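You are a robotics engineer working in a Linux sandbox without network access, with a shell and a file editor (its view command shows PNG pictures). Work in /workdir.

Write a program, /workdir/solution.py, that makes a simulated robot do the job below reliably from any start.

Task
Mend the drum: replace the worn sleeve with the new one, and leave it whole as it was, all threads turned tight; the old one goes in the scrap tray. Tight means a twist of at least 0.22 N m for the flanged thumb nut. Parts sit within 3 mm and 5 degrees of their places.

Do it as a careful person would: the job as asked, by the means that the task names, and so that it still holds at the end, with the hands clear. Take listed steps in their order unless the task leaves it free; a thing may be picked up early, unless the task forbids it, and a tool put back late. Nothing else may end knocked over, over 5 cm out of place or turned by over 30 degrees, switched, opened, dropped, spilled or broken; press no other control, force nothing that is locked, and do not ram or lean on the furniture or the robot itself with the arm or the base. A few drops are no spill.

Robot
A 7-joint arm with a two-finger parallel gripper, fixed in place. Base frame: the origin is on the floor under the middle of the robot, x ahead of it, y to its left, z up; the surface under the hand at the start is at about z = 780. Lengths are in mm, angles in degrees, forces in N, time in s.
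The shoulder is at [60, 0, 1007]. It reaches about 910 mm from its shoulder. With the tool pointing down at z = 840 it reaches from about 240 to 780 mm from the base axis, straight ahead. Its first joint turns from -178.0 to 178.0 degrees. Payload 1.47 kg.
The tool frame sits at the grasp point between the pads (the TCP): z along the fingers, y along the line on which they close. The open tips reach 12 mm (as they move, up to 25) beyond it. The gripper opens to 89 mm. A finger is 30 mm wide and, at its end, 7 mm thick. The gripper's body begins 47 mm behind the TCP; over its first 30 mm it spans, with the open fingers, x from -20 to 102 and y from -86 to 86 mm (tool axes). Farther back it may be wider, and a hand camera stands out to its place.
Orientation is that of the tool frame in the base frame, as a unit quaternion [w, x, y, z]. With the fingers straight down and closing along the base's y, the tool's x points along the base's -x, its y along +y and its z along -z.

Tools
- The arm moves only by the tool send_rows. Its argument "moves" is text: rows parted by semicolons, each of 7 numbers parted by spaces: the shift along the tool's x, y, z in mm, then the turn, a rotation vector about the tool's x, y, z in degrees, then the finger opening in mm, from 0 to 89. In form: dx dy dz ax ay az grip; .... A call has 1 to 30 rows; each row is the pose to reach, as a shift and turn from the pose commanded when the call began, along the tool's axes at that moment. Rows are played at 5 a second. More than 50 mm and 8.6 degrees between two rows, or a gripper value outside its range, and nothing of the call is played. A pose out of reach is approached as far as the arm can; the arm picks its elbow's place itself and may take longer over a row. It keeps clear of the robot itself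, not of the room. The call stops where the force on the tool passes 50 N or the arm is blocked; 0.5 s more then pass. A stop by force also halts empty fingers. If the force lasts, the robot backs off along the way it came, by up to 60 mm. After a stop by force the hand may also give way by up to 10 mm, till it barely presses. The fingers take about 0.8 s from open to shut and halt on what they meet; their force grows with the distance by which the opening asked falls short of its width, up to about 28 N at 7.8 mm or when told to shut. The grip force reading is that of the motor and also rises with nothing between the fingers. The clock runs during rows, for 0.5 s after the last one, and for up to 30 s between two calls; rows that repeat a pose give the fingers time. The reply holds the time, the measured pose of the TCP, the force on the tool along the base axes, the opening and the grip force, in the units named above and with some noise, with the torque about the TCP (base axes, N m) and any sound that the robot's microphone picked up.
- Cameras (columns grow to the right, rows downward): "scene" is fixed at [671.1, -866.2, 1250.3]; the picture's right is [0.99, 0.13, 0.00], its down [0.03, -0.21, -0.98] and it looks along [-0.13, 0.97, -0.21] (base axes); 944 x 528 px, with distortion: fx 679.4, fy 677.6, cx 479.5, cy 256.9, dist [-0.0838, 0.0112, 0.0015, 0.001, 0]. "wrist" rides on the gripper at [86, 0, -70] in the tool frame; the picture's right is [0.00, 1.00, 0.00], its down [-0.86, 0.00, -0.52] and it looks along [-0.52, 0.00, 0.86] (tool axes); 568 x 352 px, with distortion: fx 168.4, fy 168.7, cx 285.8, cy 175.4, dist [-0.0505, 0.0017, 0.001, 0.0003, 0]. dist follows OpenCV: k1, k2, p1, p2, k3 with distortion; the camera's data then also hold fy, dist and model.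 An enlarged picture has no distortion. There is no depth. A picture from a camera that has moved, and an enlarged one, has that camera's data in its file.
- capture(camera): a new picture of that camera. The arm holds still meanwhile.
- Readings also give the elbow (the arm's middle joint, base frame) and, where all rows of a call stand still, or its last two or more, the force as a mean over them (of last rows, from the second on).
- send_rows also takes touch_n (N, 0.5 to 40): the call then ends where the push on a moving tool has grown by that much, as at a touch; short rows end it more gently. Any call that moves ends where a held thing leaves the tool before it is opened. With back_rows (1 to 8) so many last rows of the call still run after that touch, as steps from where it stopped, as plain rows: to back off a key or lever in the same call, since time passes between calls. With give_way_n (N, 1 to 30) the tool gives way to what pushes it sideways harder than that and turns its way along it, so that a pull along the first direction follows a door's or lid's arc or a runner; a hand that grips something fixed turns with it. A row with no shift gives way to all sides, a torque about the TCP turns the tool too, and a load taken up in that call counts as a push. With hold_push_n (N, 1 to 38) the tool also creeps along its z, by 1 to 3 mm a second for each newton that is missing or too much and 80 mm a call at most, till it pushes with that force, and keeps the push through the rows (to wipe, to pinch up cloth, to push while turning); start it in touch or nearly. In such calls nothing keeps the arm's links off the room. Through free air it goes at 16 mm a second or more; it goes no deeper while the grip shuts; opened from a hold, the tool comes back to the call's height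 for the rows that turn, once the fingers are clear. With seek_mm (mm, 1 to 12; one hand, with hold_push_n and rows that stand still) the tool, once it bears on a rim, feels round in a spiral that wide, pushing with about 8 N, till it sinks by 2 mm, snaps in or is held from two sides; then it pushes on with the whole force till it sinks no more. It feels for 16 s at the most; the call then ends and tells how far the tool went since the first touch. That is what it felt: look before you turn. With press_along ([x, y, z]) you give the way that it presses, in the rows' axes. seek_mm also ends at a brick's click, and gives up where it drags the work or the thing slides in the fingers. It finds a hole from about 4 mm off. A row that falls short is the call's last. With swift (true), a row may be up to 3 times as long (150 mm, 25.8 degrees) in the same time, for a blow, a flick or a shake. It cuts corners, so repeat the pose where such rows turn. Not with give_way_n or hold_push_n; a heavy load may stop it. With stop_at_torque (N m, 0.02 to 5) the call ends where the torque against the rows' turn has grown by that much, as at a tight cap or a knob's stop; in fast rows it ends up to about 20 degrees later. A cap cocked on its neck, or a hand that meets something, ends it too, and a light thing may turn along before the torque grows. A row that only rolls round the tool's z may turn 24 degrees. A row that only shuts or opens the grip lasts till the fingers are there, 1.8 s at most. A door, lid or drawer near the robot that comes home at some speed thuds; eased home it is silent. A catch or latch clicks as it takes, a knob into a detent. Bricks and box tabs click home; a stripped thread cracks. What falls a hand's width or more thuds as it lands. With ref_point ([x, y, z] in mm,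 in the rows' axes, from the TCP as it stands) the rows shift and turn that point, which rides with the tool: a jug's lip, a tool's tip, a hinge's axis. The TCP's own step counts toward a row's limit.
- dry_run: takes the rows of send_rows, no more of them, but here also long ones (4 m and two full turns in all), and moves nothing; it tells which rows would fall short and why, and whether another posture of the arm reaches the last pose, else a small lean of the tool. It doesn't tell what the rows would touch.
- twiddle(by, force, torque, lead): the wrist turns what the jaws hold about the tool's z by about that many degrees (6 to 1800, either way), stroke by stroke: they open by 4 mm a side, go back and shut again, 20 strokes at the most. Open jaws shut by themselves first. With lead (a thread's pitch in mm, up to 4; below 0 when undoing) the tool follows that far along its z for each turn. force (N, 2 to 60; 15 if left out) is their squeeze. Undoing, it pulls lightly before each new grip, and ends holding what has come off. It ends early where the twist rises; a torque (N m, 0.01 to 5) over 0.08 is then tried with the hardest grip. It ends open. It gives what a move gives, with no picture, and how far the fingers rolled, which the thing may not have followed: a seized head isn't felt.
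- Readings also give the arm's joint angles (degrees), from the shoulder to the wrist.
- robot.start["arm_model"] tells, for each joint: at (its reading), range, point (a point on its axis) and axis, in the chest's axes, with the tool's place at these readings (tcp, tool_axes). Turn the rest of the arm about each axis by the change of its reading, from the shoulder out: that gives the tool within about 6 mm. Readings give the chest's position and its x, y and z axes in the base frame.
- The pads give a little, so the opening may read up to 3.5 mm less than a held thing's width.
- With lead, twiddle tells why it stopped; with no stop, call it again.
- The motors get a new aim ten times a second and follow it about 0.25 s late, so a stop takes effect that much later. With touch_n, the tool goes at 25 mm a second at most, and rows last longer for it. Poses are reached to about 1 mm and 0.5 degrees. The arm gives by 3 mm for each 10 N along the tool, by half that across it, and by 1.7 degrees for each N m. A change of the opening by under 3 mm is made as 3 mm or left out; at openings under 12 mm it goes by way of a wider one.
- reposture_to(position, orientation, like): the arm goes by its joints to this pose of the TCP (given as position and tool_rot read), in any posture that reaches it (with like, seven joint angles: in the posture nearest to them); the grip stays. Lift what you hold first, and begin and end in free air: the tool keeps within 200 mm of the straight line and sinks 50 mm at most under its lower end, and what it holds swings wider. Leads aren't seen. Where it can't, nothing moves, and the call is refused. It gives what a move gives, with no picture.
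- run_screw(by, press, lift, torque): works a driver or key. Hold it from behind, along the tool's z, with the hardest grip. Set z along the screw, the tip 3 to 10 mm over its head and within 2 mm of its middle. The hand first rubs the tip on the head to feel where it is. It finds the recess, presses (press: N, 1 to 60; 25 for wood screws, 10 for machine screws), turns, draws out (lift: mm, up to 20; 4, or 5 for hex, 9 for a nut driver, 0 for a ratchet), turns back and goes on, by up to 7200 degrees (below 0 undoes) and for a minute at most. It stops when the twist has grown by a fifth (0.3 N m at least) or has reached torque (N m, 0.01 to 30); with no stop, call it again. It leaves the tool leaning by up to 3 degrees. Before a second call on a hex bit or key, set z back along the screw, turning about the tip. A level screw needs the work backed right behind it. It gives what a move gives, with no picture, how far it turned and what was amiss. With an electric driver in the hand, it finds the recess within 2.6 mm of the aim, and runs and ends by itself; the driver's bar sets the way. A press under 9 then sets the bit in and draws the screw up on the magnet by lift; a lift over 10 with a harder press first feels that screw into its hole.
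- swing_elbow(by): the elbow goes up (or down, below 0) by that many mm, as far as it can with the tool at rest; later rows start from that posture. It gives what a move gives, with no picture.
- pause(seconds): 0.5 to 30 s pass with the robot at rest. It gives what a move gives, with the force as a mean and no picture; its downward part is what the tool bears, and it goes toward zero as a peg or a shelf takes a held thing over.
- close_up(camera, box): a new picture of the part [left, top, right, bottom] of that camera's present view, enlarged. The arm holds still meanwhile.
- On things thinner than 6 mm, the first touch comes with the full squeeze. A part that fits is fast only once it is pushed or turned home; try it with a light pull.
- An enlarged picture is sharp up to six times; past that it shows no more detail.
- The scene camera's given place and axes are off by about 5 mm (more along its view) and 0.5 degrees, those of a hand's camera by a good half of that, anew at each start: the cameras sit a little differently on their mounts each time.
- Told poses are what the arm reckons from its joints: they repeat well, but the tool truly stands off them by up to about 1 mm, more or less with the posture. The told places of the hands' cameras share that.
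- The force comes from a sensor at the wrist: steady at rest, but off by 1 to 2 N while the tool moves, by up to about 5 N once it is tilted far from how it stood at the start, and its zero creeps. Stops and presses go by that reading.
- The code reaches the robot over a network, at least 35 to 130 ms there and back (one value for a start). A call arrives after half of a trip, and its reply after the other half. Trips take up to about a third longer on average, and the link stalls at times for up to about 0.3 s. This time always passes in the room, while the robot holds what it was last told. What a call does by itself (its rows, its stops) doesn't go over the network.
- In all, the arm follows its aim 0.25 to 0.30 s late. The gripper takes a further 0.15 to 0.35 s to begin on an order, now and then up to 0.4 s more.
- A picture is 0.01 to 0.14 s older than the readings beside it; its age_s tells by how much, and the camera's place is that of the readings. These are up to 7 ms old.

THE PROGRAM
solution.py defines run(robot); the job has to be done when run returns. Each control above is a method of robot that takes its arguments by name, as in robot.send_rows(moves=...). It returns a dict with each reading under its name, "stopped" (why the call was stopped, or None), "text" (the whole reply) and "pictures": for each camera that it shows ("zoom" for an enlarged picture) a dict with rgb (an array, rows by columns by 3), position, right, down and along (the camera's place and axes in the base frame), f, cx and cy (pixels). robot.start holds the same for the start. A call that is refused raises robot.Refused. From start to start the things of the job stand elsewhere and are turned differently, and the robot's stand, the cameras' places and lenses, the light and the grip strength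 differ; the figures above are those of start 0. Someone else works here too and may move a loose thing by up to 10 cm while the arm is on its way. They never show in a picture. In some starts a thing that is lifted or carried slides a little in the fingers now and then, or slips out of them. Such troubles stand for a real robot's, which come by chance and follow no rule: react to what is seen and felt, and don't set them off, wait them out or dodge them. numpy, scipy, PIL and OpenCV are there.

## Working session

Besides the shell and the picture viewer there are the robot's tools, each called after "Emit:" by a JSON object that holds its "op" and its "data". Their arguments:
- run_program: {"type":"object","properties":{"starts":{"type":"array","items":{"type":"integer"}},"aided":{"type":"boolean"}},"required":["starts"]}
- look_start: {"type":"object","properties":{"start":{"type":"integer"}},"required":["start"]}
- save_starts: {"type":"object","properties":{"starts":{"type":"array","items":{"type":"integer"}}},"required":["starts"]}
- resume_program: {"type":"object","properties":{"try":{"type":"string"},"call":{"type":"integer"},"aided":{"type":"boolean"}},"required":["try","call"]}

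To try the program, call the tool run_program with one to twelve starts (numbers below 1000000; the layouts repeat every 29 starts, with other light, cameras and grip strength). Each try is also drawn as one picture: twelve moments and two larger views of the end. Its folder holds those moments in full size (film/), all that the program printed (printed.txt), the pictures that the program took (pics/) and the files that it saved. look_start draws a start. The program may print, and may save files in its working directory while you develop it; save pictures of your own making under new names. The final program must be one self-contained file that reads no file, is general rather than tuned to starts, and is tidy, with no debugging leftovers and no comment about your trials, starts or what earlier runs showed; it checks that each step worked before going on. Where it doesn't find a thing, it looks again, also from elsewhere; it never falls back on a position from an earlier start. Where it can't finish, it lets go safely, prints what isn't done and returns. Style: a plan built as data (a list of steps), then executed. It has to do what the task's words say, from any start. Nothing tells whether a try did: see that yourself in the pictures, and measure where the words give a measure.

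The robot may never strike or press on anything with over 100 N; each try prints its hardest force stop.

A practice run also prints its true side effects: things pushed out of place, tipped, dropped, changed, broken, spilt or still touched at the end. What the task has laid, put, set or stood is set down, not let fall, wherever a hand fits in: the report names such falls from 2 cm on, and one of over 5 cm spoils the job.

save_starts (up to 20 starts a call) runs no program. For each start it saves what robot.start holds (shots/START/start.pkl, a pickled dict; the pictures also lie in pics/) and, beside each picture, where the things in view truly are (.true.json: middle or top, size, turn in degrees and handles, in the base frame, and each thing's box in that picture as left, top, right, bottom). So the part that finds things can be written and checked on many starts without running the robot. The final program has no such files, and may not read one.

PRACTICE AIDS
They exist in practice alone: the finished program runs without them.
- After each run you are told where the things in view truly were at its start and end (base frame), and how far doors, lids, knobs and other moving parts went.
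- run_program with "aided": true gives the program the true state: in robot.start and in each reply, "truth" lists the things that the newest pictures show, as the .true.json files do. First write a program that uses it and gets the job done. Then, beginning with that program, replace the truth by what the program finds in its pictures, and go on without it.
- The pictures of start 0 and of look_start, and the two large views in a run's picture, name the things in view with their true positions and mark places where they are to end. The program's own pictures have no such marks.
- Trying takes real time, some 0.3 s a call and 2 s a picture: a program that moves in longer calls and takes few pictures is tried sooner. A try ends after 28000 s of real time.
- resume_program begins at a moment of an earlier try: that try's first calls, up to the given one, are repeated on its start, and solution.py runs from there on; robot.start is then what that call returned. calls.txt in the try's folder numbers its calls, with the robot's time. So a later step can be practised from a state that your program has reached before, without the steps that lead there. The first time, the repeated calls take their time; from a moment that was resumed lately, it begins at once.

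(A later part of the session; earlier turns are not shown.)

```bash
cd /workdir && cat src/g_job.py; cat src/z_dev.py x4.py
```

```text
class Job:
    """The steps of the plan."""
    STROKE, FLATS = 270.0, 45.0  # A stroke at the nut is a whole number of its flats.

    def __init__(self, robot):
        self.robot = robot
        self.arm = Arm(robot, self.check_grip)
        self.eye = Eye(self.arm)
        self.bench = Bench(self.arm.chain)
        self.shoulder = self.arm.chain.shoulder
        self.held = self.hold = None
        self.unloaded = np.zeros(3)

    # Moving about

    def swing(self):
        return self.bench.swing(self.arm.aim, self.arm.aim_axes)

    def load(self):
        """Points on the held part, in tool axes."""
        if not self.held:
            return []
        part, hold = self.held, self.hold
        rim = Rotation.align_vectors([hold.axis], [UP])[0].apply(part.girth * toward(np.arange(0, 360, 20)))
        return [hold.foot + rim + z * hold.axis for z in np.linspace(0, part.height, 4)]

    def rise(self):
        arm = self.arm
        level = HOVER - (arm.aim_axes @ GRIP)[2]
        if arm.aim[2] < level - 1:
            arm.follow([(at_height(arm.aim, min(arm.aim[2] + 10, level)), arm.aim_axes),
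                        (at_height(arm.aim, level), arm.aim_axes)], step=25)

    def travel(self, point, axes):
        """Take the grip point to a point above the things, passing over all that is in the way."""
        arm = self.arm
        self.rise()
        if abs(arm.joints[2]) > 35:
            arm.move(arm.aim + 60 * (UP - toward(bearing(arm.aim - self.shoulder))))
            arm.repose(arm.aim, arm.aim_axes)
        goal = point - axes @ GRIP
        ends = arm.chain.solve([arm.aim, goal], [arm.aim_axes, axes])[0]
        joints = np.linspace(*ends, int(np.abs(ends[1] - ends[0]).max() / 7) + 3)[1:-1]
        places, turns = arm.chain.forward(joints)[2:]
        lift = np.maximum(HOVER - (places + turns @ GRIP)[:, 2], 0)
        for _ in range(12):
            way = arm.chain.within_reach(places + np.outer(ndimage.maximum_filter1d(lift, 3), UP), turns)
            if not self.bench.relief:
                break
            near = self.bench.arm_room(arm.chain.solve(way, turns)[0], arm.opening, load=self.load()) < 15
            if not near.any():
                break
            lift += 12 * near
        if not arm.follow([*zip(way, turns), (goal, axes)], rest=1):
            raise Trouble(f'the arm was stopped on its way: {arm.stopped}')

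    def hover(self, grasp, what):
        if grasp is None:
            raise Trouble(f'there is no room for the hand at the {what}')
        self.travel(at_height(grasp.point, HOVER), grasp.axes)

    def descend(self, z):
        """Lower the TCP to that height, where it should touch nothing."""
        arm = self.arm
        if not arm.go_level(z, touch_n=6):
            self.bench.blocked.append((arm.place + arm.axes @ GRIP, arm.axes))
            raise Trouble('the hand met something on its way down')

    def look_from_above(self, target, reach, slant=20, swing=None):
        vantage = self.bench.vantage(target, slant, self.swing() if swing is None else swing)
        if vantage is None:
            return None
        self.travel(*vantage)
        return self.eye.look(target, reach, self.load())

    # Finding things

    def view_from(self, heading, radius, swing, tilt):
        """A whole picture from high above a point given by its heading and distance from the shoulder."""
        arm, axes = self.arm, lean(heading + swing, tilt)
        place = at_height(self.shoulder + radius * toward(heading), TABLE + 440) - axes @ CAMERA
        place = arm.chain.within_reach(place, axes)
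        if arm.joint_way(place, axes) < 30:
            arm.move(place, axes, rest=1)
        elif arm.aim[2] < TABLE + 340 or not arm.repose(place, axes):
            self.travel(place + axes @ GRIP, axes)
        return self.eye.look()

    def spot_drum(self):
        """Rough place of the drum: from the scene camera, else by looking round with the hand."""
        places = grid(self.shoulder, 850, 8, TABLE)
        first = View(self.robot.capture(camera='scene')['pictures']['scene'])
        others = (self.view_from(heading, 450, 120, 0) for heading in range(120, -121, -30))
        for view in itertools.chain([first], others):
            place, score = best_of(places, drum_score([view], places))
            if score > 0.2:
                return place
        raise Trouble('the drum is nowhere to be seen')

    def find_drum(self):
        """Find the drum, and use it to learn how the wrist camera sits."""
        arm, part = self.arm, self.bench.parts['yellow sleeve']
        place = self.spot_drum()
        heading = bearing(place - self.shoulder)
        radius = max(length((place - self.shoulder) * FLAT) - 100, 430)
        view = self.view_from(heading + np.degrees(180 / radius), radius, 110, 0)
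        places = grid(place, 160, 3, TABLE)
        place, score = best_of(places, ndimage.gaussian_filter(drum_score([view], places), 2))
        if score < 0.12:
            raise Trouble('the drum is not where it seemed to be')
        self.bench.set_arbor(place)
        views = []
        for swing, back, up in ((130, 100, 100), (130, 0, 0), (90, 80, 0), (0, 50, 0), (0, 0, 0), (-90, 80, 0), (-130, 0, 0)):
            arm.move(at_height(place - back * toward(heading), HOVER + up), lean(heading + swing), rest=1)
            views.append(self.eye.look(part.middle, 50))
        self.bench.set_arbor(self.eye.calibrate(views, part, part.foot))

    def survey(self):
        """Map the table round the drum from two arcs of views, and find the tray and the new sleeve."""
        bench = self.bench
        heading, radius = bearing(bench.arbor - self.shoulder), length((bench.arbor - self.shoulder) * FLAT)
        arcs = [[self.view_from(heading + np.degrees(way * aside / far), far, swing, tilt)
                 for aside in range(-240, 241, 80)]
                for far, swing, tilt, way in ((max(radius - 180, 400), -90, -15, 1),
                                              (np.clip(radius + 30, 590, 690), 0, -22, -1))]
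        views = arcs[0] + arcs[1]
        places = grid(bench.arbor, 130, 4, TABLE)
        if length(best_of(places, drum_score(views, places))[0] - bench.arbor) > 15:
            self.find_drum()
            raise Trouble('the drum has been moved')
        bench.block_turn = find_square(views, 'green', BLOCK_SIDE, at_height(bench.arbor, BLOCK_TOP), 3)[1]
        bench.tray, bench.tray_turn, score = find_square(views, 'orange', TRAY_SIDE, at_height(bench.arbor, TRAY_RIM), 500)
        if score < 0.12:
            raise Trouble('the scrap tray is nowhere to be seen')
        self.spot_new_sleeve(views)
        pairs = [pair for arc in arcs for way in (1, -1) for pair in itertools.pairwise(arc[::way])]
        bench.set_relief(Relief(pairs, bench.arbor))

    def spot_new_sleeve(self, views):
        bench, part = self.bench, self.bench.parts['new sleeve']
        feet = grid(bench.arbor, 450, 6, TABLE)
        feet[..., 2] = bench.ground(feet)
        seen = sum(view.sample(view.sight, feet) for view in views)
        tint = sum(view.wall_tint(part.colour, feet, part.radius, part.height) for view in views) / np.maximum(seen, 3)
        places = peaks(feet, tint, 0.1, 10)
        around = [grid(place, 10, 1, place[2]).reshape(-1, 3) for place in places]
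        scores = [[] for _ in places]
        for view, k in itertools.product(views, range(len(places))):
            if view.sample(view.sight, places[k][None]) > 0.5:
                scores[k].append(edge_score(view, part, around[k], UP, 1))
        found = [best_of(near, np.mean(some, 0)) for near, some in zip(around, scores) if len(some) > 1]
        foot, score = max(found, key=lambda entry: entry[1], default=(None, 0))
        if score < 0.25:
            raise Trouble('the new sleeve is nowhere to be seen')
        part.foot, part.axis = foot, UP

    def sight_arbor(self):
        """Find the arbor by the uppermost sleeve or ring on it. False if it is not about where it was."""
        bench = self.bench
        part = [part for part in bench.stack if part.name != 'nut'][-1]
        foot, score = locate(self.eye.look(part.middle, 45), part, part.foot, 14)
        if score > 0.45:
            bench.set_arbor(foot)
        return score > 0.45

    def find_block(self):
        """Look for the drum's block round the place where it was."""
        bench = self.bench
        for slant in (15, 28):
            view = self.look_from_above(at_height(bench.arbor, BLOCK_TOP), 200, slant)
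            if view:
                place, angle, score = find_square([view], 'green', BLOCK_SIDE, at_height(bench.arbor, BLOCK_TOP), 150)
                if score > 0.03:
                    bench.block_turn = angle
                    return bench.set_arbor(place)
        raise Trouble('the drum is not where it was')

    def find_tray(self):
        bench = self.bench
        for slant in (8, 20):
            view = self.look_from_above(bench.tray, 220, slant)
            if view:
                place, angle, score = find_square([view], 'orange', TRAY_SIDE, bench.tray, 150)
                if score > 0.1:
                    moved = length(place - bench.tray) > 25
                    bench.tray, bench.tray_turn = place, angle
                    if not moved:
                        return
        raise Trouble('the scrap tray is not where it was')

    def sight_part(self, part, reach):
        """Find a loose part within reach of where it was. If it is not there, it has to be looked for."""
        view = self.eye.look(part.middle, 45)
        foot, score = locate(view, part, part.foot, reach, part.axis)
        if score < 0.45 or not has_colour([view], part, foot, part.axis):
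            part.axis = None
            raise Trouble(f'the {part.name} is not where it was')
        part.foot = foot

    def search(self, part):
        """Look for a part in any pose: on the arbor if it was lost there, then ever farther from its last place."""
        bench, last = self.bench, at_height(part.foot, TABLE)
        if length(last - bench.arbor) < 40 and self.is_on_arbor(part):
            return
        inspected = []
        for far, spacing in ((0, 360), (180, 60), (380, 30)):
            for station in last + far * toward(np.arange(0, 360, spacing)):
                places = bench.open_places(station, 150, 4, inspected)
                view = len(places) > 500 and self.look_from_above(station, 150, 12)
                for place in peaks(places, resting_scores([view], part, places)[1].max(0), 0.5, 3) if view else ():
                    if self.inspect(part, place):
                        return
                    inspected.append(place)
        raise Trouble(f'the {part.name} is nowhere to be seen')

    def is_on_arbor(self, part):
        bench = self.bench
        feet = bench.arbor * FLAT + np.arange(bench.stack_top(), ARBOR_TIP + 1, 0.5)[:, None] * UP
        view = self.look_from_above(feet[0] + part.height * UP, 60, 35)
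        if not view:
            return False
        foot = best_of(feet, edge_score(view, part, feet, UP, 0.7))[0]
        found = locate(view, part, foot, 2)[1] > 0.5 and has_colour([view], part, foot, UP)
        if found:
            bench.mount(part, foot[2])
        return found

    def inspect(self, part, place):
        """Look at the place from two sides, and note the part's pose if it is there."""
        views, places = [], self.bench.open_places(place, 15, 3)
        for swing in (self.swing(), -np.copysign(90, self.swing())):
            view = self.look_from_above(place + 15 * UP, 50, 25, swing)
            if not view:
                return False
            views.append(view)
            fit, foot, axis = find_pose(views, part, places)
            if fit < 65 or not has_colour(views, part, foot, axis):
                return False
        part.foot, part.axis = foot, axis
        return True

    # Holding

    def close_on(self, part, hold):
        least, most = part.span(hold)
        self.arm.set_opening(least - 12)
        if not least - 5 < self.arm.width < most + 3:
            self.arm.set_opening(part.opening(hold))
            raise Trouble(f'the fingers did not get the {part.name}')

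    def take(self, part):
        """Note that the gripped part is in the hand, and how it sits there."""
        if part in self.bench.stack:
            self.bench.stack.remove(part)
        self.held = part
        self.note_hold(part.foot, part.axis)
        part.axis = None

    def note_hold(self, foot, axis):
        self.hold = self.held.centred(Hold((foot - self.arm.place) @ self.arm.axes, axis @ self.arm.axes))

    def check_grip(self):
        arm, part = self.arm, self.held
        if part and 'left' in str(arm.stopped):
            arm.move(arm.aim, rest=5)
        if part and arm.width < arm.opening + 4:
            self.held, part.foot = None, arm.place + arm.axes @ self.hold.foot
            raise Trouble(f'the {part.name} slipped out of the fingers')

    def has_slid(self):
        """Look at the held part, and note its new hold if it has slid or tipped in the fingers."""
        arm, part = self.arm, self.held
        if self.hold.by_faces:
            return False
        expected, along = arm.place + arm.axes @ self.hold.foot, arm.axes @ self.hold.axis
        view = self.eye.look(expected + part.height / 2 * along, 38)
        foot, axis, score = locate_in_hand(view, part, expected, along, arm.axes[:, 1])
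        slid = score > 0.5 and (length((foot - expected) * FLAT) > 3 or abs(foot - expected)[2] > 2
                                or length(axis - along) > np.radians(2))
        if slid:
            self.note_hold(foot, axis)
        return slid

    def let_go(self, part):
        self.held = None
        self.arm.set_opening(part.opening(self.hold))
        self.rise()

    def fetch(self, part):
        """Get the part into the hand from wherever it is."""
        if self.held is part:
            return
        if part.axis is None:
            self.search(part)
        if part in self.bench.stack:
            self.pull_off(part)
        else:
            self.pick_up(part)

    def pick_up(self, part):
        arm, bench = self.arm, self.bench
        for _ in range(5):
            grasp = bench.table_grasp(part, self.swing())
            if grasp is None:
                part.axis = None
                raise Trouble(f'there is no room for the hand at the {part.name}')
            self.rise()
            arm.opening = part.opening(grasp.hold)
            self.hover(grasp, part.name)
            self.descend(grasp.place(part.foot)[2] + 75)
            arm.feel()
            self.sight_part(part, 20)
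            if length(part.foot - grasp.foot) < max(grasp.room / 3, 2.5):
                break
        else:
            raise Trouble(f'the hand does not get at the {part.name}')
        place = grasp.place(part.foot)
        arm.move(at_height(place, arm.aim[2]))
        self.descend(place[2] + 2 * part.foot_level(part.axis) + part.height * part.axis[2] + 3)
< truncated lines 320-363 >
                grasp = bench.arbor_grasp(part, level, hold)
            self.hover(grasp, 'drum')
            if not self.sight_arbor():
                self.find_block()
            elif length(bench.arbor - before) < 5 and not (self.held and self.has_slid()):
                return grasp
        raise Trouble('the arbor is not to be made out')

    def pull_off(self, part):
        arm, bench = self.arm, self.bench
        self.rise()
        arm.opening = part.opening(part.hold)
        grasp = self.go_to_arbor(part, part.foot[2], -self.STROKE / 2)
        place, level = grasp.place(part.foot), arm.aim[2]
        arm.settle(at_height(place, level), grasp.axes, 1.5)
        self.descend(place[2])
        arm.settle(place, grasp.axes, 0.8)
        self.unloaded = arm.force
        self.close_on(part, part.hold)
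        arm.ease(self.unloaded)
        if part.threaded:
            self.unscrew(part)
            part.foot = at_height(part.foot, arm.place[2] - part.hold.foot[2])
        self.take(part)
        gripped = arm.aim[2]
        for _ in range(8):
            if arm.go_level(level, touch_n=7):
                return
            arm.ease(self.unloaded)
        arm.go_level(gripped, touch_n=12)
        bench.mount(part, part.foot[2])
        self.let_go(part)
        raise Trouble(f'the {part.name} sticks on the arbor')

    def wind_back(self, nut, way):
        """Open the fingers and turn the hand to where a stroke begins; way is 1 for a clockwise stroke."""
        self.arm.set_opening(2 * nut.radius + 11)
        self.arm.roll(self.FLATS * round((self.swing() - way * self.STROKE / 2) / self.FLATS))

    def stroke(self, nut, way, **options):
        """Turn the gripped nut along its thread. False if its twist stopped the hand."""
        arm, before = self.arm, self.arm.joints[6]
        ran_free = arm.roll(way * self.STROKE, way * PITCH * self.STROKE / 360, **options)
        nut.foot = nut.foot - way * PITCH * abs(arm.joints[6] - before) / 360 * UP
        return ran_free

    def turns_from_seat(self, nut):
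        under = self.bench.stack[-2]
        return (nut.foot[2] - under.foot[2] - under.height) / PITCH

    def unscrew(self, nut):
        """Turn the nut stroke by stroke until it follows a light pull."""
        arm = self.arm
        for _ in range(15):
            self.stroke(nut, -1)
            if self.turns_from_seat(nut) > THREAD / PITCH + 0.5:
                level = arm.aim[2]
                if arm.go_level(level + 5, 1, touch_n=5) and (arm.feel() - self.unloaded)[2] > -4:
                    return
                arm.go_level(level - 1)
                nut.foot = nut.foot - UP
            self.wind_back(nut, -1)
            self.close_on(nut, nut.hold)
        arm.set_opening(nut.opening(nut.hold))
        raise Trouble('the nut does not come off')

    def thread(self, part):
        """Lower the held part over the arbor until it rests."""
        arm, bench = self.arm, self.bench
        rest = bench.stack_top() + THREAD * part.threaded
        for off in ((0, 0), (2, 0), (-2, 0), (0, 2), (0, -2), (4, 0), (-4, 0)):
            grasp = self.go_to_arbor(part, rest, self.STROKE / 2)
            foot = -grasp.place(np.zeros(3))
            over = bench.arbor + turn(bearing(grasp.axes[:, 0]) * UP)[:, :2] @ off
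            arm.settle(at_height(over, ARBOR_TIP + 5) - foot, grasp.axes)
            self.unloaded = arm.force
            if self.slip_on(rest, foot[2]):
                return
            arm.ease(self.unloaded)
            arm.go_level(ARBOR_TIP + 5 - foot[2])
        self.grip_anew(part)

    def slip_on(self, rest, foot):
        """Feel the way down the arbor. foot is the height of the part's foot over the TCP."""
        arm = self.arm
        if not arm.go_level(ARBOR_TIP - 7 - foot, 2, touch_n=5):
            return False
        for level in sorted({max(SHOULDER - 8, rest + 5), rest + 5}, reverse=True):
            for push in (6, 9, 12, 15):
                done = arm.go_level(level - foot, 3 if level > SHOULDER - 10 else 5, touch_n=push)
                arm.ease(self.unloaded)
                if done:
                    break
            else:
                return False
        for push in (3, 6):
            arm.go_level(rest - 7 - foot, 1.2, touch_n=push)
            if arm.place[2] + foot < rest + 1.5:
                break
        return -5 < arm.place[2] + foot - rest < 3

    def screw_down(self, nut):
        """Run the nut down its thread and tighten it, to well over the twist that is asked for."""
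        reserve = 1.8
        for _ in range(20):
            ran_free = self.stroke(nut, 1, step=12 if self.turns_from_seat(nut) < 1 else 23.5, stop_at_torque=0.15)
            self.wind_back(nut, 1)
            if not ran_free and self.turns_from_seat(nut) < 2:
                if self.tighten(nut, reserve * TIGHT):
                    return True
                reserve = max(reserve - 0.1, 1.2)
                self.wind_back(nut, 1)
            self.close_on(nut, nut.hold)
        return False

    def tighten(self, nut, needed):
        """Turn in small steps. True once the nut stands the twist again in a fresh grip without giving way."""
        arm = self.arm
        idle = self.twist()
        for grip in range(8):
            if self.swing() < -90:
                self.wind_back(nut, 1)
            self.close_on(nut, nut.hold)
            for step in range(22):
                arm.roll(2.5)
                if arm.torque[2] - idle > TIGHT and self.twist() - idle > needed:
                    break
            else:
                return False
            if grip and step < 4:
                return True
            arm.set_opening(2 * nut.radius + 11)
            arm.roll(-5)
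        return False

    def twist(self):
        """The torque about the vertical, as the mean of a few readings."""
        readings = []
        for _ in range(4):
            self.arm.move(self.arm.aim)
            readings.append(self.arm.torque[2])
        return np.mean(readings)

    # Steps

    def lay_aside(self, part):
        self.fetch(part)
        self.put_aside()

    def scrap(self, part):
        bench = self.bench
        if part.axis is None and not self.held:
            self.search(part)
        if not bench.in_tray(part) or bench.table_grasp(part):
            self.fetch(part)
            self.find_tray()
            if not bench.tray_grasp(part, self.hold):
                self.grip_anew(part)
            self.set_down(lambda: bench.tray_grasp(part, self.hold), 'scrap tray')
        self.find_tray()
        if not bench.in_tray(part):
            part.axis = None
            raise Trouble(f'the {part.name} is not in the scrap tray')

    def fit(self, part):
        bench = self.bench
        self.fetch(part)
        self.thread(part)
        bench.mount(part, bench.stack_top())
        self.let_go(part)
        if not self.sight_arbor():
            bench.stack.remove(part)
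            part.axis = None
            raise Trouble(f'the {part.name} is not on the arbor')

    def screw_on(self, nut):
        self.fetch(nut)
        self.thread(nut)
        self.held = None
        self.bench.mount(nut, self.bench.stack_top() + THREAD)
        tight = self.screw_down(nut)
        self.let_go(nut)
        if not tight:
            raise Trouble('the nut does not get tight')

    def withdraw(self):
        arm = self.arm
        if self.held:
            self.put_aside()
        self.rise()
        arm.move(arm.aim + 90 * (UP - toward(bearing(arm.aim - self.shoulder))))


PLAN = [
    (Job.find_drum,), (Job.survey,),
    (Job.lay_aside, 'nut'), (Job.lay_aside, 'yellow sleeve'), (Job.lay_aside, 'upper ring'),
    (Job.lay_aside, 'blue sleeve'), (Job.lay_aside, 'lower ring'), (Job.scrap, 'worn sleeve'),
    (Job.fit, 'new sleeve'), (Job.fit, 'lower ring'), (Job.fit, 'blue sleeve'),
    (Job.fit, 'upper ring'), (Job.fit, 'yellow sleeve'), (Job.screw_on, 'nut'),
]


def attempt(job, step, *names):
    """Try a step until it has worked. Gives None then, else the last trouble."""
    for _ in range(12):
        try:
            return step(job, *(job.bench.parts[name] for name in names))
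        except (Trouble, job.robot.Refused) as trouble:
            reason = trouble
    return reason


def run(robot):
    job = Job(robot)
    for number, entry in enumerate(PLAN):
        trouble = attempt(job, *entry)
        if trouble:
            rest = [' '.join([step.__name__.replace('_', ' '), *names]) for step, *names in PLAN[number:]]
            print(f'Stopped, as {trouble}. Not done:', ', '.join(rest))
            break
    attempt(job, Job.withdraw)


import pickle, traceback, functools, time
_run = run
_L = dict(f=None, depth=0, clock=0, shots=[], job=None, truth=[], calls=0, stack=[])
def _fmt(x):
    if isinstance(x, Part): return x.name
    if isinstance(x, Grasp): return 'G(%s %s room%.0f c%.0f)' % (_fmt(x.foot) + _fmt(x.hold), _fmt(x.axes), x.room, x.cost)
    if isinstance(x, Hold): return 'H%s%.1f/%.1f/%.1f' % ('F' * int(x.by_faces), x.tilt, *(lean(0, x.tilt) @ (GRIP - x.foot))[::-2])
    if isinstance(x, np.ndarray):
        if x.shape == (3, 3): return 'h%.0f/t%.0f' % (bearing(x[:, 0]), np.degrees(np.arcsin(-x[2, 0])))
        return '[' + ' '.join('%.1f' % v if abs(x).max() > 1.01 else '%.2f' % v for v in x) + ']' if x.ndim == 1 and len(x) < 9 else '..'
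    if isinstance(x, (float, np.floating)): return '%.2f' % x
    if isinstance(x, (tuple, list)): return '(' + ' '.join(map(_fmt, x)) + ')' if len(x) < 7 else '..'
    if x is None or isinstance(x, (str, int, bool, np.bool_, np.integer)): return str(x)
    return '.'
def _log(*a):
    print('%6.1f #%d %s%s' % (_L['clock'], _L['calls'], ' ' * _L['depth'], ' '.join(map(_fmt, a))), file=_L['f'], flush=True)
def _wrap(fn, enter=True):
    @functools.wraps(fn)
    def w(*a, **k):
        if enter: _log('>' + fn.__name__, *a[1:])
        _L['depth'] += 1; _L['stack'].append(fn.__name__)
        try: r = fn(*a, **k)
        except Trouble as e:
            if not getattr(e, 'told', 0): e.told = 1; _log('TROUBLE', str(e)); _L['troubles'].append('%d %s' % (_L['clock'], str(e)[:70]))
            raise
        finally: _L['depth'] -= 1; _L['stack'].pop()
        if fn.__name__ == 'note_hold': _log(a[0].hold)
        if r is not None or not enter: _log('<' + fn.__name__, *[x for x in a if isinstance(x, Part)], r)
        return r
    return w
def _save(d): pickle.dump(d, _L['pk']); _L['pk'].flush()
class _Robot:
    def __init__(s, r): s._r = r; s.start = r.start; s.Refused = r.Refused
    def __getattr__(s, n):
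        def call(**k):
            if _L['clock'] > _LIMIT: raise SystemError('time limit')
            r = getattr(s._r, n)(**k); _L['calls'] += 1
            _L['clock'] = r.get('clock', _L['clock'])
            if 'position' in r:
                _log('.', n[:4], len(k.get('moves', '').split(';')), *['%s=%s' % (a[:5], b) for a, b in k.items() if a in ('touch_n', 'stop_at_torque')], np.array(r['position']), 'F', np.array(r.get('mean force') or r['ft_force']) + 0., 'T%.2f w%.1f' % (r['wrist_torque'][2], r['gripper_width']), 'j3=%d' % r['joint angles'][2], (r['stopped'] or ''.join('        SHORT ' + str(v) for a, v in r.items() if 'reach' in a)).replace('the force on the tool changed by as much as was asked', 'touch').split(';')[0][8:], *[str(v) for a, v in r.items() if 'sound' in a or 'heard' in a])
            for cam, p in r.get('pictures', {}).items():
                j = _L['job']; a = j.arm
                T = [t for t in r.get('truth', []) if 'centre' in t]
                _L['shots'].append(_save(dict(tag='/'.join(_L['stack']), pic=p, truth=r.get('truth'), place=a.place, axes=a.axes, width=a.width, mount=j.eye.mount, held=j.held and j.held.name, clock=_L['clock'])))
                T = [t for t in T if t['name'].split()[-1] in ('sleeve', 'ring', 'nut', 'block')]
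                if _L['stack'][-1:] in (['has_slid'], ['sight_part']): T = sorted(T, key=lambda t: length((np.array(t['centre']) - a.place) * [1, 1, .5]))[:1]
                else: T = [t for t in T if t['name'] == 'arbor block']
                _log('PIC', len(_L['shots']) - 1, cam, *['%s %s tilt%s hand%s' % (t['name'], t['centre'], t['tilt'], _fmt((np.array(t['centre']) - a.place) @ a.axes)) for t in T])
            return r
        return call
for _n, _f in list(vars(Job).items()):
    if callable(_f) and _n not in ('__init__', 'swing', 'load', 'check_grip', 'rise', 'travel', 'close_on', 'descend', 'stroke', 'wind_back', 'turns_from_seat'): setattr(Job, _n, _wrap(_f))
PLAN = [(getattr(Job, s[0].__name__), *s[1:]) for s in PLAN]
locate_in_hand, find_pose, has_colour = _wrap(locate_in_hand, False), _wrap(find_pose, False), _wrap(has_colour, False)
locate, find_square, Eye.calibrate = _wrap(locate, False), _wrap(find_square, False), _wrap(Eye.calibrate, False)
_init = Job.__init__
def _init2(s, r): _init(s, r); _L['job'] = s
Job.__init__ = _init2
_LIMIT = 2200
def run(robot):
    import resource
    _L.update(f=open('log.txt', 'w'), pk=open('shots.pkl', 'wb'), shots=[], troubles=[], clock=0, calls=0)
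    _save(dict(start=robot.start))
    try: _run(_Robot(robot))
    except Exception: print(traceback.format_exc()[-500:]); _log(traceback.format_exc())
    j = _L['job']; _log('mount', j.eye.mount, 'cpu', time.process_time(), 'MB', resource.getrusage(0).ru_maxrss // 1024)
    if _L['troubles']: print(len(_L['troubles']), _L['troubles'][:4])
    _save(dict(relief=j.bench.relief and j.bench.relief.__dict__, mount=j.eye.mount))

class _Dropper:
    """Dev only: lets the held part go at random moments, as a slip would."""
    def __init__(s, r, chance):
        s._r = r; s.start = r.start; s.Refused = r.Refused; s.held = None; s.left = None; s.chance = chance; s.n = 0
        s.rng = np.random.default_rng(int(abs(r.start['pictures']['scene']['position'][0]) * 100) + _SEED)
    def __getattr__(s, n): return getattr(s._r, n)
    def send_rows(s, **k):
        j = _L['job']; rows = k['moves'].split(';')
        if j.held is not s.held:
            s.held = j.held; s.left = s.rng.integers(5, 60) if j.held and s.n < 4 and s.rng.random() < s.chance * (2.5 if j.held.threaded else 1) else None
        moving = length(np.array(rows[-1].split()[:3], float)) > 8
        if s.left is None or not moving or 'screw_down' in _L['stack']: return s._r.send_rows(**k)
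        if s.left >= len(rows):
            s.left -= len(rows); return s._r.send_rows(**k)
        n = s.left; s.left = None; s.n += 1
        rows = rows[:n] + [' '.join(r.split()[:6] + ['%.1f' % (j.arm.width + 9)]) for r in rows[n:n + 3]]
        s._r.send_rows(**dict(k, moves=';'.join(rows)))
        r = dict(s._r.send_rows(moves='0 0 0 0 0 0 %.1f' % j.arm.opening)); r['stopped'] = 'stopped INJECTED: the held thing left the tool'
        return r
_SEED = 0
_dev_run = run
def run(robot): _dev_run(_Dropper(robot, 0.2))
```

```bash
cd /workdir && sed -n 315,368p src/g_job.py; cat lib.py rb.py lg.sh lh.sh d0.py d1.py d4.py d5.py; ls runs; ls -la runs/*/shots.pkl *.pkl 2>/dev/null | awk '{print $5,$9}'; df -h /workdir | tail -1
```

```text
        else:
            raise Trouble(f'the hand does not get at the {part.name}')
        place = grasp.place(part.foot)
        arm.move(at_height(place, arm.aim[2]))
        self.descend(place[2] + 2 * part.foot_level(part.axis) + part.height * part.axis[2] + 3)
        arm.settle(at_height(place, arm.aim[2]), grasp.axes, 1.5)
        self.descend(place[2])
        arm.settle(place, grasp.axes, 0.8)
        self.close_on(part, grasp.hold)
        self.take(part)
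        self.rise()

    def set_down(self, choose, what):
        """Set the held part down where choose() tells, and see that it stands there."""
        arm, part = self.arm, self.held
        for _ in range(3):
            grasp = choose()
            self.hover(grasp, what)
            if not self.has_slid():
                break
        level = grasp.place(grasp.foot)[2] - min(clearance(part, grasp.hold, grasp.axes), 0)
        self.descend(level + 12)
        if arm.go_level(level - 7, 1.5, touch_n=3):
            raise Trouble(f'the {part.name} found no ground at the {what}')
        part.foot = grasp.foot
        self.let_go(part)
        if landing(part, self.hold)[1] < 1:
            part.axis = UP
            self.sight_part(part, 12)

    def put_aside(self):
        self.set_down(lambda: self.bench.free_spot(self.held, self.hold, self.swing()), 'table')

    def grip_anew(self, part):
        self.put_aside()
        raise Trouble(f'the {part.name} has to be gripped anew')

    # At the arbor

    def go_to_arbor(self, part, level, swing):
        """Hover over the arbor, having seen that it is there and how the held part sits."""
        bench = self.bench
        for _ in range(5):
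            before, hold = bench.arbor, self.hold if self.held else part.hold
            if not suits_arbor(part, hold, level):
                self.grip_anew(part)
            if part.threaded:
                grasp = Grasp(before, hold, lean(bearing(before - self.shoulder) + swing))
            else:
                grasp = bench.arbor_grasp(part, level, hold)
            self.hover(grasp, 'drum')
            if not self.sight_arbor():
                self.find_block()
            elif length(bench.arbor - before) < 5 and not (self.held and self.has_slid()):
import glob,pickle,time,sys,os
for f in sorted(glob.glob('/workdir/src/[a-y]*.py')): exec(compile(open(f).read(),f,'exec'))
from mont import mont
from lay import truth
np.set_printoptions(precision=2,suppress=True,linewidth=200)
def where(T,name): return [np.array(t.get('centre',t.get('top'))) for t in T if t['name']==name]
from lib import *
from m2 import draw
def load(run):
    f=open(f'runs/{run}/shots.pkl','rb'); D=dict(shots=[])
    while f.peek(1):
        d=pickle.load(f)
        if 'tag' in d: D['shots'].append(d)
        else: D.update(d)
    T={}
    for s in D['shots']:
        for t in s['truth'] or []: T[(t['name'],tuple(t.get('centre',t.get('top'))))]=t
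    return D,list(T.values())
def view(D,k):
    s=D['shots'][k]; return View(s['pic']).remount(s['mount'])
def bench(D,T):
    B=Bench(Chain(D['start'])); tr={t['name']:t for t in T[::-1]}
    B.set_arbor(where(T,'arbor block')[0]); B.block_turn=tr['arbor block']['yaw']
    n=[k for k in tr if k.startswith('scrap')][0]
    B.tray=at_height(where(T,n)[0],TRAY_RIM); B.tray_turn=tr[n]['yaw']
    N=B.parts['new sleeve']; N.foot=where(T,'new sleeve')[0]-16*UP; N.axis=UP
    R=Relief.__new__(Relief); R.__dict__=D['relief']; B.set_relief(R)
    return B
#!/bin/bash
# lg.sh run from to
awk -v a=$2 -v b=$3 '$1+0>=a && $1+0<=b' /workdir/runs/$1/log.txt | sed -E 's/ +/ /g; s/\. send //; s/ j3=-?[0-9]+//; s/(\.[0-9])0([] ])/\1\2/g; s/ zoom//; s/ tilt0//' | grep -v -E '>(fetch|sight_part|sight_arbor|has_slid|note_hold|take|put_aside|look_from)|<(sight_part|go_to_arbor|fetch|sight_arbor|look_from)|arbor block.*hand' | cut -c1-${4:-150}
#!/bin/bash
# high-level log only
./lg.sh $1 $2 $3 ${4:-150} | grep -E -v "^ *[0-9.]+ #[0-9]+ [0-9]+ (touch=[0-9]+ |stop_=[0-9.]+ )?\[[^a-z]*w[0-9.]+ $" | grep -v -E "has_colour.*True|>let_go|>search|<has_slid False|>pick_up|>set_down|<inspect .* False|\. repo"
from rb import *
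import collections
S=[]
for r in sorted(glob.glob('runs/021*')):
    D,T=load(r[5:]); B=bench(D,T)
    by=collections.OrderedDict()
    for k,s in enumerate(D['shots']):
        if s['tag'].startswith('drop'):
            t=s['tag'].split('/')[0][5:]; name=t.split(' at ')[0]
            e=by.setdefault(name,dict(run=r[5:],name=name,shots=[],c=None,arbor=B.arbor,block_turn=B.block_turn,tray=B.tray,tray_turn=B.tray_turn))
            if ' at ' in t: e['c']=np.array(t.split(' at ')[1].split(),float)
            if 'look_from' in s['tag']: e['shots'].append(s)
    for e in by.values():
        if e['c'] is not None:
            tt=[t for t in e['shots'][-1]['truth'] or [] if 'centre' in t and length(np.array(t['centre'])-e['c'])<30 and t['name'].split()[-1]==e['name'].split()[-1]]
            e['t']=tt[0] if tt else None
        else: e['t']=None
        print(len(S),e['run'],e['name'],len(e['shots']),e['c'],e['t'] and (e['t']['centre'],e['t']['tilt'],e['t']['yaw'],e['t']['size']))
        S.append(e)
pickle.dump(S,open('drops.pkl','wb'))
print(S[0]['t'])
from rb import *
from types import SimpleNamespace as NS
S=pickle.load(open('drops.pkl','rb')); P=make_parts()
def rise(part,axes):
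    az=np.asarray(axes)[...,2]
    return np.max([r*np.sqrt(np.maximum(1-az**2,0))+(part.height/2-z)*az for r,z in part.rims],0)
def vw(s):
    v=View(s['pic']).remount(s['mount']); v.sight=open_sight(v,NS(width=s['width'],axes=s['axes'],place=s['place'])); return v
def ground(e,p):
    return np.select([beyond_square(p,e['arbor'],e['block_turn'],BLOCK_SIDE)<0,beyond_square(p,e['tray'],e['tray_turn'],TRAY_SIDE)<0],[BLOCK_TOP,TRAY_FLOOR],TABLE)
def rest_axes(part):
    if part.name=='nut': return np.vstack([UP,-UP,-lean(np.arange(0,360,20),106)[:,:,2]])
    return np.vstack([UP,toward(np.arange(0,180,15))])
if __name__=='__main__':
  slack=float(sys.argv[1]); step=float(sys.argv[2])
  for i,e in enumerate(S):
    if not e['t'] or e['c'][2]<775: continue
    part=P[e['name']]; v=vw(e['shots'][1]); c=e['c']; t=time.time()
    mid=v.place+v.axes@np.linalg.solve(v.lens,[v.rgb.shape[1]/2,v.rgb.shape[0]/2,1]); mid=v.place+(mid-v.place)*(TABLE-v.place[2])/(mid-v.place)[2]
    pl=grid(mid,150,step,TABLE).reshape(-1,3); pl[:,2]=ground(e,pl)
    others=[o['c'] for o in S[:i] if o['run']==e['run'] and o['c'] is not None]+[e['arbor']]
    for o in others: pl=pl[length((pl-o)*FLAT)>(30 if length((o-c)*FLAT)>35 else 0)]
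    A=rest_axes(part)
    sc=np.array([edge_score(v,part,pl+rise(part,a)*UP-part.height/2*a,a,slack) for a in A])
    near=length((pl-c)*FLAT)<8; far=length((pl-c)*FLAT)>35
    b=sc.max(0); k=sc[:,near].max(1).argmax() if near.any() else 0
    print(i,e['name'],e['t']['tilt'],'true %.2f tip %d false %.2f'%(b[near].max(initial=0),np.degrees(np.arccos(A[k][2])),b[far].max()),pl[far][b[far].argmax()].round(),v.rgb.shape[:2],'%.1fs'%(time.time()-t))
from d1 import *
sys.argv=sys.argv
exec(open('src/z_dev.py').read().split('def _log')[0].replace('_run = run',''))
last=None
for i,e in enumerate(S):
    if not e['t'] or e['c'][2]<775: continue
    if e['run']!=last:
        D,T=load(e['run']); B=bench(D,T); last=e['run']; del D
    part=B.parts[e['name']]; part.axis=None
    if part in B.stack: B.stack.remove(part)
    V=[vw(s) for s in e['shots'][::-1]][:2]; c=e['c']; t=time.time()
    fit,foot,axis=find_pose(V,part,B.open_places(c+[2,1,0],15,3)); t1=time.time()
    part.foot,part.axis=foot,axis
    tints=[np.mean([v.wall_tint(k,foot[None],part.radius,part.height,axis) for v in V]) for k in ('red','blue','yellow','brass')]
    g=B.table_grasp(part,0); t2=time.time()
    out=''
    if g:
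        h=part.centred(g.hold); f=B.free_spot(part,h,0); out=_fmt(g.hold)+' '+_fmt(g.axes)+' room%d c%d land %s'%(g.room,g.cost,landing(part,h)[1])+(' '+_fmt(f.axes) if f else ' NOSPOT')
    print(i,e['name'][:6],e['t']['tilt'],'%d'%np.degrees(np.arccos(axis[2]*.99999)),'fit %d e%.1f'%(fit,length(part.middle-c)),' '.join('%d'%(100*x) for x in tints),out,'%.0f+%.0f+%.0fs'%(t1-t,t2-t1,time.time()-t2))
from d1 import *
exec(open('src/z_dev.py').read().split('def _log')[0].replace('_run = run',''))
D,T=load('021_start26'); B=bench(D,T)
for name,tip in (('nut',106),('nut',180),('upper ring',90),('blue sleeve',90)):
    part=B.parts[name]
    if part in B.stack: B.stack.remove(part)
    for h in (0,60,120,200,290) if tip<180 else (0,):
        part.axis=-lean(h,tip)[:,2]; part.foot=np.array([450,30,780.])+part.foot_level(part.axis)*UP
        g=B.table_grasp(part,0); hd=part.centred(g.hold); part.axis=None; f=B.free_spot(part,hd,0)
        print(name,h,_fmt(g),'%.2f'%landing(part,hd)[1],_fmt(f.axes),'%.1f'%clearance(part,hd,f.axes),B.chain.solve(g.place(g.foot),g.axes)[0][0].round())
003_start0
004_start0
005_start0
006_start0
006_start1
006_start2
006_start3
006_start4
006_start5
007_start0
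007_start29
007_start58
008_start0
008_start1
008_start10
008_start11
008_start2
008_start3
008_start4
008_start5
008_start6
008_start7
008_start8
008_start9
009_start12
009_start13
009_start14
009_start15
009_start16
009_start17
009_start18
009_start19
009_start20
009_start21
009_start22
009_start23
010_start11
010_start7
011_start0
011_start1
011_start10
011_start11
011_start12
011_start2
011_start3
011_start4
011_start5
011_start6
011_start8
011_start9
012_start11
012_start2
013_start11
013_start2
014_start11
014_start2
015_start0
015_start11
015_start2
016_start0
016_start11
016_start2
016_start4
017_start2
017_start4
018_start0
018_start11
018_start2
018_start4
019_start0
019_start11
019_start2
019_start4
020_start2
020_start4
021_start13
021_start14
021_start15
021_start16
021_start17
021_start24
021_start25
021_start26
021_start27
021_start28
022_start0
022_start1
022_start2
022_start3
28823635 runs/007_start0/shots.pkl
28823635 runs/007_start29/shots.pkl
28835110 runs/007_start58/shots.pkl
35700160 runs/010_start11/shots.pkl
38691719 runs/011_start0/shots.pkl
39916283 runs/011_start12/shots.pkl
38100468 runs/011_start2/shots.pkl
38111208 runs/011_start4/shots.pkl
32094446 runs/011_start5/shots.pkl
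24886236 runs/011_start6/shots.pkl
39905933 runs/011_start9/shots.pkl
36911194 runs/021_start13/shots.pkl
34491634 runs/021_start14/shots.pkl
37513117 runs/021_start15/shots.pkl
40805656 runs/021_start16/shots.pkl
33285494 runs/021_start17/shots.pkl
34494843 runs/021_start24/shots.pkl
39316671 runs/021_start25/shots.pkl
39325985 runs/021_start26/shots.pkl
33283527 runs/021_start27/shots.pkl
/dev/vda        252G  2.6G   79G   4% /
```

```bash
cd /workdir && ls runs/022_start3 runs/022_start3/pics | head -40; ls runs/022_start3/pics | wc -l; du -sh runs/022_start3/pics; grep -c PIC runs/022_start3/log.txt; cat runs/022_start3/pics/$(ls runs/022_start3/pics | grep json | sed -n 20p); cat mont.py; cat lay.py | head -30
```

```text
runs/022_start3:
calls.txt
film.png
log.txt
printed.txt
solution.py
0
88
import sys,cv2,numpy as np
def mont(files,cols,out,scale=1.0,labels=None):
    ims=[cv2.imread(f) if isinstance(f,str) else f for f in files]
    ims=[cv2.resize(i,None,fx=scale,fy=scale,interpolation=cv2.INTER_AREA if scale<1 else cv2.INTER_CUBIC) for i in ims]
    h=max(i.shape[0] for i in ims);w=max(i.shape[1] for i in ims)
    rows=(len(ims)+cols-1)//cols
    M=np.zeros((rows*h,cols*w,3),np.uint8)
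    for k,i in enumerate(ims):
        i=i.copy()
        if labels: cv2.putText(i,str(labels[k]),(5,18),0,0.6,(0,255,255),2)
        M[k//cols*h:k//cols*h+i.shape[0],k%cols*w:k%cols*w+i.shape[1]]=i
    cv2.imwrite(out,M)
if __name__=='__main__':
    mont(sys.argv[4:],int(sys.argv[2]),sys.argv[1],float(sys.argv[3]),[f.split('/')[-1][:-4] for f in sys.argv[4:]])
import json,pickle,numpy as np,cv2,os
def truth(s):
    T={}
    for ss in (s%29,s%29+29):
        if ss>39: continue
        for c in ('scene','wrist'):
            for t in json.load(open(f'shots/{ss}/pics/000_{c}.true.json'))['things']:
                T[(t['name'],tuple(t.get('centre',t.get('top'))))]=t
    f=f'runs/008_start{s%29}/survey.pkl'
    if os.path.exists(f):
        for v in pickle.load(open(f,'rb'))['views']:
            for t in v['truth']: T[(t['name'],tuple(t.get('centre',t.get('top'))))]=t
    return list(T.values())
if __name__=='__main__':
    from mont import mont
    ims=[];names=set()
    for s in range(29):
        T=truth(s)
        c=np.array([t for t in T if t['name']=='arbor block'][0]['centre'][:2])
        d=c-[60,0]; r=np.linalg.norm(d); d/=r
        M=np.array([[d[1],-d[0]],[-d[0],-d[1]]])
        im=np.full((270,300,3),255,np.uint8); im[0]=im[:,0]=0
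        f=lambda P:np.round(((np.array(P)[...,:2]-c)@M.T)/3.3+[150,120]).astype(np.int32)
        for t in T:
            names.add(t['name'])
            col={'arbor block':(0,150,0),'new sleeve':(0,0,255),'scrap':(0,128,255),'wooden holder':(0,180,180),'leaflet':(128,128,128)}.get(t['name'],(255,0,0))
            a=np.radians(t['yaw']);R=np.array([[np.cos(a),-np.sin(a)],[np.sin(a),np.cos(a)]])
            P=np.array([[1,1],[1,-1],[-1,-1],[-1,1]])*np.array(t['size'][:2])/2@R.T+t.get('centre',t.get('top'))[:2]
            cv2.polylines(im,[f(P)],True,col,1)
        cv2.putText(im,'%d r%d az%d'%(s,r,np.degrees(np.arctan2(d[1],d[0]))),(5,262),0,.5,(0,0,0))ls: cannot access 'runs/022_start3/pics': No such file or directory
ls: cannot access 'runs/022_start3/pics': No such file or directory
du: cannot access 'runs/022_start3/pics': No such file or directory
ls: cannot access 'runs/022_start3/pics': No such file or directory
cat: runs/022_start3/pics/: No such file or directory
```

```bash
cd /workdir && sed -i "s#glob.glob('runs/021\*')#[os.path.dirname(f) for f in glob.glob('runs/021*/shots.pkl')]#" d0.py && python3 d0.py | cut -c1-150 | tail -70; ls -la drops.pkl; cat x3.py | head -70
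```

```text
0 021_start13 new sleeve 3 [ 311. -610.  804.] ([311.0, -610.0, 804.0], 90, 91.0, [50.0, 48.0, 32.0])
1 021_start13 nut 3 [ 284. -396.  790.] ([284.0, -396.0, 790.0], 0, 64.0, [42.0, 40.0, 20.0])
2 021_start13 yellow sleeve 3 [ 296. -523.  804.] ([296.0, -523.0, 804.0], 90, -133.0, [50.0, 48.0, 32.0])
3 021_start13 upper ring 3 [ 290. -465.  786.] ([290.0, -465.0, 786.0], 0, 179.0, [40.0, 38.0, 12.0])
4 021_start13 blue sleeve 3 [ 228. -522.  796.] ([228.0, -522.0, 796.0], 180, 124.0, [50.0, 48.0, 32.0])
5 021_start13 lower ring 1 None None
6 021_start13 worn sleeve 1 None None
7 021_start14 new sleeve 3 [644.   1. 796.] ([644.0, 1.0, 796.0], 0, -12.0, [50.0, 48.0, 32.0])
8 021_start14 nut 3 [358. 242. 790.] ([358.0, 242.0, 790.0], 0, 90.0, [42.0, 40.0, 20.0])
9 021_start14 yellow sleeve 3 [612. 108. 828.] ([612.0, 108.0, 828.0], 90, -55.0, [50.0, 48.0, 32.0])
10 021_start14 upper ring 1 None None
11 021_start14 blue sleeve 1 None None
12 021_start14 lower ring 1 None None
13 021_start14 worn sleeve 1 None None
14 021_start15 new sleeve 3 [519. -84. 804.] ([519.0, -84.0, 804.0], 90, 143.0, [50.0, 48.0, 32.0])
15 021_start15 nut 3 [439. 191. 790.] ([439.0, 191.0, 790.0], 0, 154.0, [42.0, 40.0, 20.0])
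16 021_start15 yellow sleeve 2 [163. -42. 764.] ([163.0, -42.0, 764.0], 95, -168.0, [50.0, 48.0, 32.0])
17 021_start15 upper ring 3 [422.  24. 786.] ([422.0, 24.0, 786.0], 0, -123.0, [40.0, 38.0, 12.0])
18 021_start15 blue sleeve 1 None None
19 021_start15 lower ring 3 [591. 313. 786.] ([591.0, 313.0, 786.0], 0, -34.0, [40.0, 38.0, 12.0])
20 021_start15 worn sleeve 3 [463. 270. 804.] ([463.0, 270.0, 804.0], 90, -98.0, [50.0, 48.0, 32.0])
21 021_start16 new sleeve 3 [ 304. -488.  796.] ([304.0, -488.0, 796.0], 180, -172.0, [50.0, 48.0, 32.0])
22 021_start16 nut 3 [ 290. -418.  798.] ([290.0, -418.0, 798.0], 106, -143.0, [42.0, 40.0, 20.0])
23 021_start16 yellow sleeve 3 [ 255. -509.  804.] ([255.0, -509.0, 804.0], 90, 133.0, [50.0, 48.0, 32.0])
24 021_start16 upper ring 3 [ 207. -487.  786.] ([207.0, -487.0, 786.0], 0, -85.0, [40.0, 38.0, 12.0])
25 021_start16 blue sleeve 3 [ 429. -336.  804.] ([429.0, -336.0, 804.0], 90, 138.0, [50.0, 48.0, 32.0])
26 021_start16 lower ring 3 [ 344. -359.  786.] ([344.0, -359.0, 786.0], 180, 34.0, [40.0, 38.0, 12.0])
27 021_start16 worn sleeve 3 [638. 527.  16.] ([638.0, 527.0, 16.0], 0, 7.0, [50.0, 48.0, 32.0])
28 021_start17 new sleeve 3 [702.  22. 796.] ([702.0, 22.0, 796.0], 180, 54.0, [50.0, 48.0, 32.0])
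29 021_start17 nut 3 [584. 269. 790.] ([584.0, 269.0, 790.0], 0, -44.0, [42.0, 40.0, 20.0])
30 021_start17 yellow sleeve 1 None None
31 021_start17 upper ring 1 None None
32 021_start17 blue sleeve 1 None None
33 021_start17 lower ring 1 None None
34 021_start17 worn sleeve 1 None None
35 021_start24 new sleeve 3 [490. -12. 796.] ([490.0, -12.0, 796.0], 180, -131.0, [50.0, 48.0, 32.0])
36 021_start24 nut 3 [414. 353. 790.] ([414.0, 353.0, 790.0], 180, -15.0, [42.0, 40.0, 20.0])
37 021_start24 yellow sleeve 3 [767. 676.  16.] ([767.0, 676.0, 16.0], 0, 126.0, [50.0, 48.0, 32.0])
38 021_start24 upper ring 1 None None
39 021_start24 blue sleeve 1 None None
40 021_start24 lower ring 1 None None
41 021_start24 worn sleeve 1 None None
42 021_start25 new sleeve 3 [310. 141. 796.] ([310.0, 141.0, 796.0], 0, -177.0, [50.0, 48.0, 32.0])
43 021_start25 nut 3 [679. 131. 790.] ([679.0, 131.0, 790.0], 0, 38.0, [42.0, 40.0, 20.0])
44 021_start25 yellow sleeve 3 [358. 105. 804.] ([358.0, 105.0, 804.0], 90, 16.0, [50.0, 48.0, 32.0])
45 021_start25 upper ring 3 [583. 102. 786.] ([583.0, 102.0, 786.0], 180, 28.0, [40.0, 38.0, 12.0])
46 021_start25 blue sleeve 3 [568. 100. 802.] ([568.0, 100.0, 802.0], 18, -168.0, [50.0, 48.0, 32.0])
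47 021_start25 lower ring 3 [657.  -6. 786.] ([657.0, -6.0, 786.0], 0, -166.0, [40.0, 38.0, 12.0])
48 021_start25 worn sleeve 3 [522.  72. 796.] ([522.0, 72.0, 796.0], 180, 159.0, [50.0, 48.0, 32.0])
49 021_start26 new sleeve 3 [629. -75. 804.] ([629.0, -75.0, 804.0], 90, -45.0, [50.0, 48.0, 32.0])
50 021_start26 nut 3 [683. 122. 798.] ([683.0, 122.0, 798.0], 106, 164.0, [42.0, 40.0, 20.0])
51 021_start26 yellow sleeve 3 [414. 213. 804.] ([414.0, 213.0, 804.0], 90, -132.0, [50.0, 48.0, 32.0])
52 021_start26 upper ring 3 [571.   0. 799.] ([571.0, 0.0, 799.0], 90, -101.0, [40.0, 38.0, 12.0])
53 021_start26 blue sleeve 3 [396. 147. 804.] ([396.0, 147.0, 804.0], 90, -152.0, [50.0, 48.0, 32.0])
54 021_start26 lower ring 3 [577. 156. 786.] ([577.0, 156.0, 786.0], 0, -64.0, [40.0, 38.0, 12.0])
55 021_start26 worn sleeve 3 [520. 233. 796.] ([520.0, 233.0, 796.0], 0, -1.0, [50.0, 48.0, 32.0])
56 021_start27 new sleeve 3 [386. 614. 804.] ([386.0, 614.0, 804.0], 90, 122.0, [50.0, 48.0, 32.0])
57 021_start27 nut 3 [ 75. 578. 790.] ([75.0, 578.0, 790.0], 180, 64.0, [42.0, 40.0, 20.0])
58 021_start27 yellow sleeve 1 None None
59 021_start27 upper ring 1 None None
60 021_start27 blue sleeve 1 None None
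61 021_start27 lower ring 1 None None
62 021_start27 worn sleeve 1 None None
{'name': 'new sleeve', 'centre': [311.0, -610.0, 804.0], 'size': [50.0, 48.0, 32.0], 'yaw': 91.0, 'tilt': 90, 'foot_top_z': [770.0, 838.0]}
-rw-r--r-- 1 agent agent 87699286 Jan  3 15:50 drops.pkl

def _run(robot):
    job = Job(robot); arm = job.arm; B = job.bench
    def tries(f, *a):
        for _ in range(4):
            try: return f(*a)
            except Trouble: pass
    tries(job.find_drum); tries(job.survey)
    rng = np.random.default_rng(int(abs(B.arbor[0]) * 10)); out = []
    for name in ['new sleeve', 'nut', 'yellow sleeve', 'upper ring', 'blue sleeve', 'lower ring', 'worn sleeve']:
        part = B.parts[name]
        try: job.fetch(name)
        except Trouble:
            if part.axis is not None: tries(job.fetch, name)
        if not job.held: continue
        g = B.free_spot(part, job.hold, job.swing()); here = arm.aim
        odd = rng.random() < (0.8 if name == 'nut' else 0.4)
        try:
            job.hover(g, 'x')
            if odd: arm.move(arm.aim + 20 * UP, lean(bearing(arm.aim_axes[:, 0]), -20 if job.hold.tilt else -45))
            v = (here - arm.aim) * FLAT; v *= rng.uniform(0.3, 1) * min(1, 160 / length(v))
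            job.held = None; arm.opening = part.opening
            arm.move(arm.aim + v, step=rng.uniform(15, 45))
        except Trouble: pass
        at = at_height(arm.place, TABLE); part.foot = at
        arm.opening = 89; arm.move(arm.aim, rest=8)
        _L['stack'].append('drop ' + name)
        job.look_from_above(at, 150)
        T = [t for t in robot.capture(camera='wrist')['truth'] if t['name'].split()[-1] == name.split()[-1] and ('sleeve' not in name or t['name'] == name)
             and all(length((np.array(t['centre']) - p.middle)) > 12 for p in B.parts.values() if p.axis is not None)]
        if T:
            t = T[0]; c = np.array(t['centre'])
            out.append('%s%s d%d z%d t%d' % (name[:3], '*' * odd, length((c - at) * FLAT), t['foot_top_z'][0] - 780, t['tilt']))
            _L['stack'][-1] += ' at %d %d %d' % tuple(c)
            job.look_from_above(at_height(c, TABLE) + rng.uniform(-70, 70, 3) * FLAT, 150); job.look_from_above(c, 45, 12)
            part.foot, part.axis = at_height(c, t['foot_top_z'][0]), UP
        else: out.append(name[:3] + ' gone')
        _L['stack'].pop()
    print(*out, sep='; ')
```

```bash
cd /workdir && grep -H "left" runs/*/log.txt | grep -v INJECTED | sed -E 's/ +/ /g' | cut -c1-190; ls runs/*/log.txt | wc -l
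```

```text
runs/011_start11/log.txt:1120.1 #573 . send 21 [702.9 70.6 1030.4] F [0.20 -0.10 -0.60] T0.01 w0.0 j3=-1 in row 6: the held thing left the tool
runs/011_start11/log.txt:1120.1 #573 TROUBLE the arm was stopped on its way: stopped in row 6: the held thing left the tool; the commanded pose is now the measured one
runs/011_start12/log.txt: 266.6 #131 . send 21 touch=6 [530.7 538.5 926.9] F [0.10 -0.20 0.00] T0.01 w28.5 j3=17 in row 16: the held thing left the tool thud
runs/011_start3/log.txt: 250.0 #131 . send 18 touch=7 [532.7 355.4 976.3] F [0.40 -0.50 0.00] T-0.02 w28.4 j3=-9 in row 13: the held thing left the tool
runs/011_start9/log.txt: 188.0 #96 . send 21 touch=6 [11.1 -615.5 932.4] F [0.10 0.20 0.30] T0.01 w22.1 j3=5 in row 15: the held thing left the tool thud
runs/011_start9/log.txt: 252.4 #126 . send 5 [29.7 -518.4 1003.4] F [0.00 -0.10 0.50] T0.02 w38.1 j3=-15 in row 5: the held thing left the tool thud
runs/011_start9/log.txt: 252.4 #126 TROUBLE the arm was stopped on its way: stopped in row 5: the held thing left the tool; the commanded pose is now the measured one
runs/020_start4/log.txt: 251.8 #132 . send 9 [656.0 99.2 990.9] F [0.20 0.40 -0.10] T0.00 w22.4 j3=14 in row 9: the held thing left the tool thud
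runs/021_start14/log.txt: 90.4 #61 . send 4 [648.8 -3.9 1003.1] F [0.00 -0.40 -0.40] T0.01 w37.8 j3=-2 in row 4: the held thing left the tool thud
runs/022_start3/log.txt: 484.6 #251 . send 21 touch=6 [633.8 20.1 966.8] F [-0.40 0.00 0.50] T0.03 w28.4 j3=9 in row 8: the held thing left the tool thud
39
```

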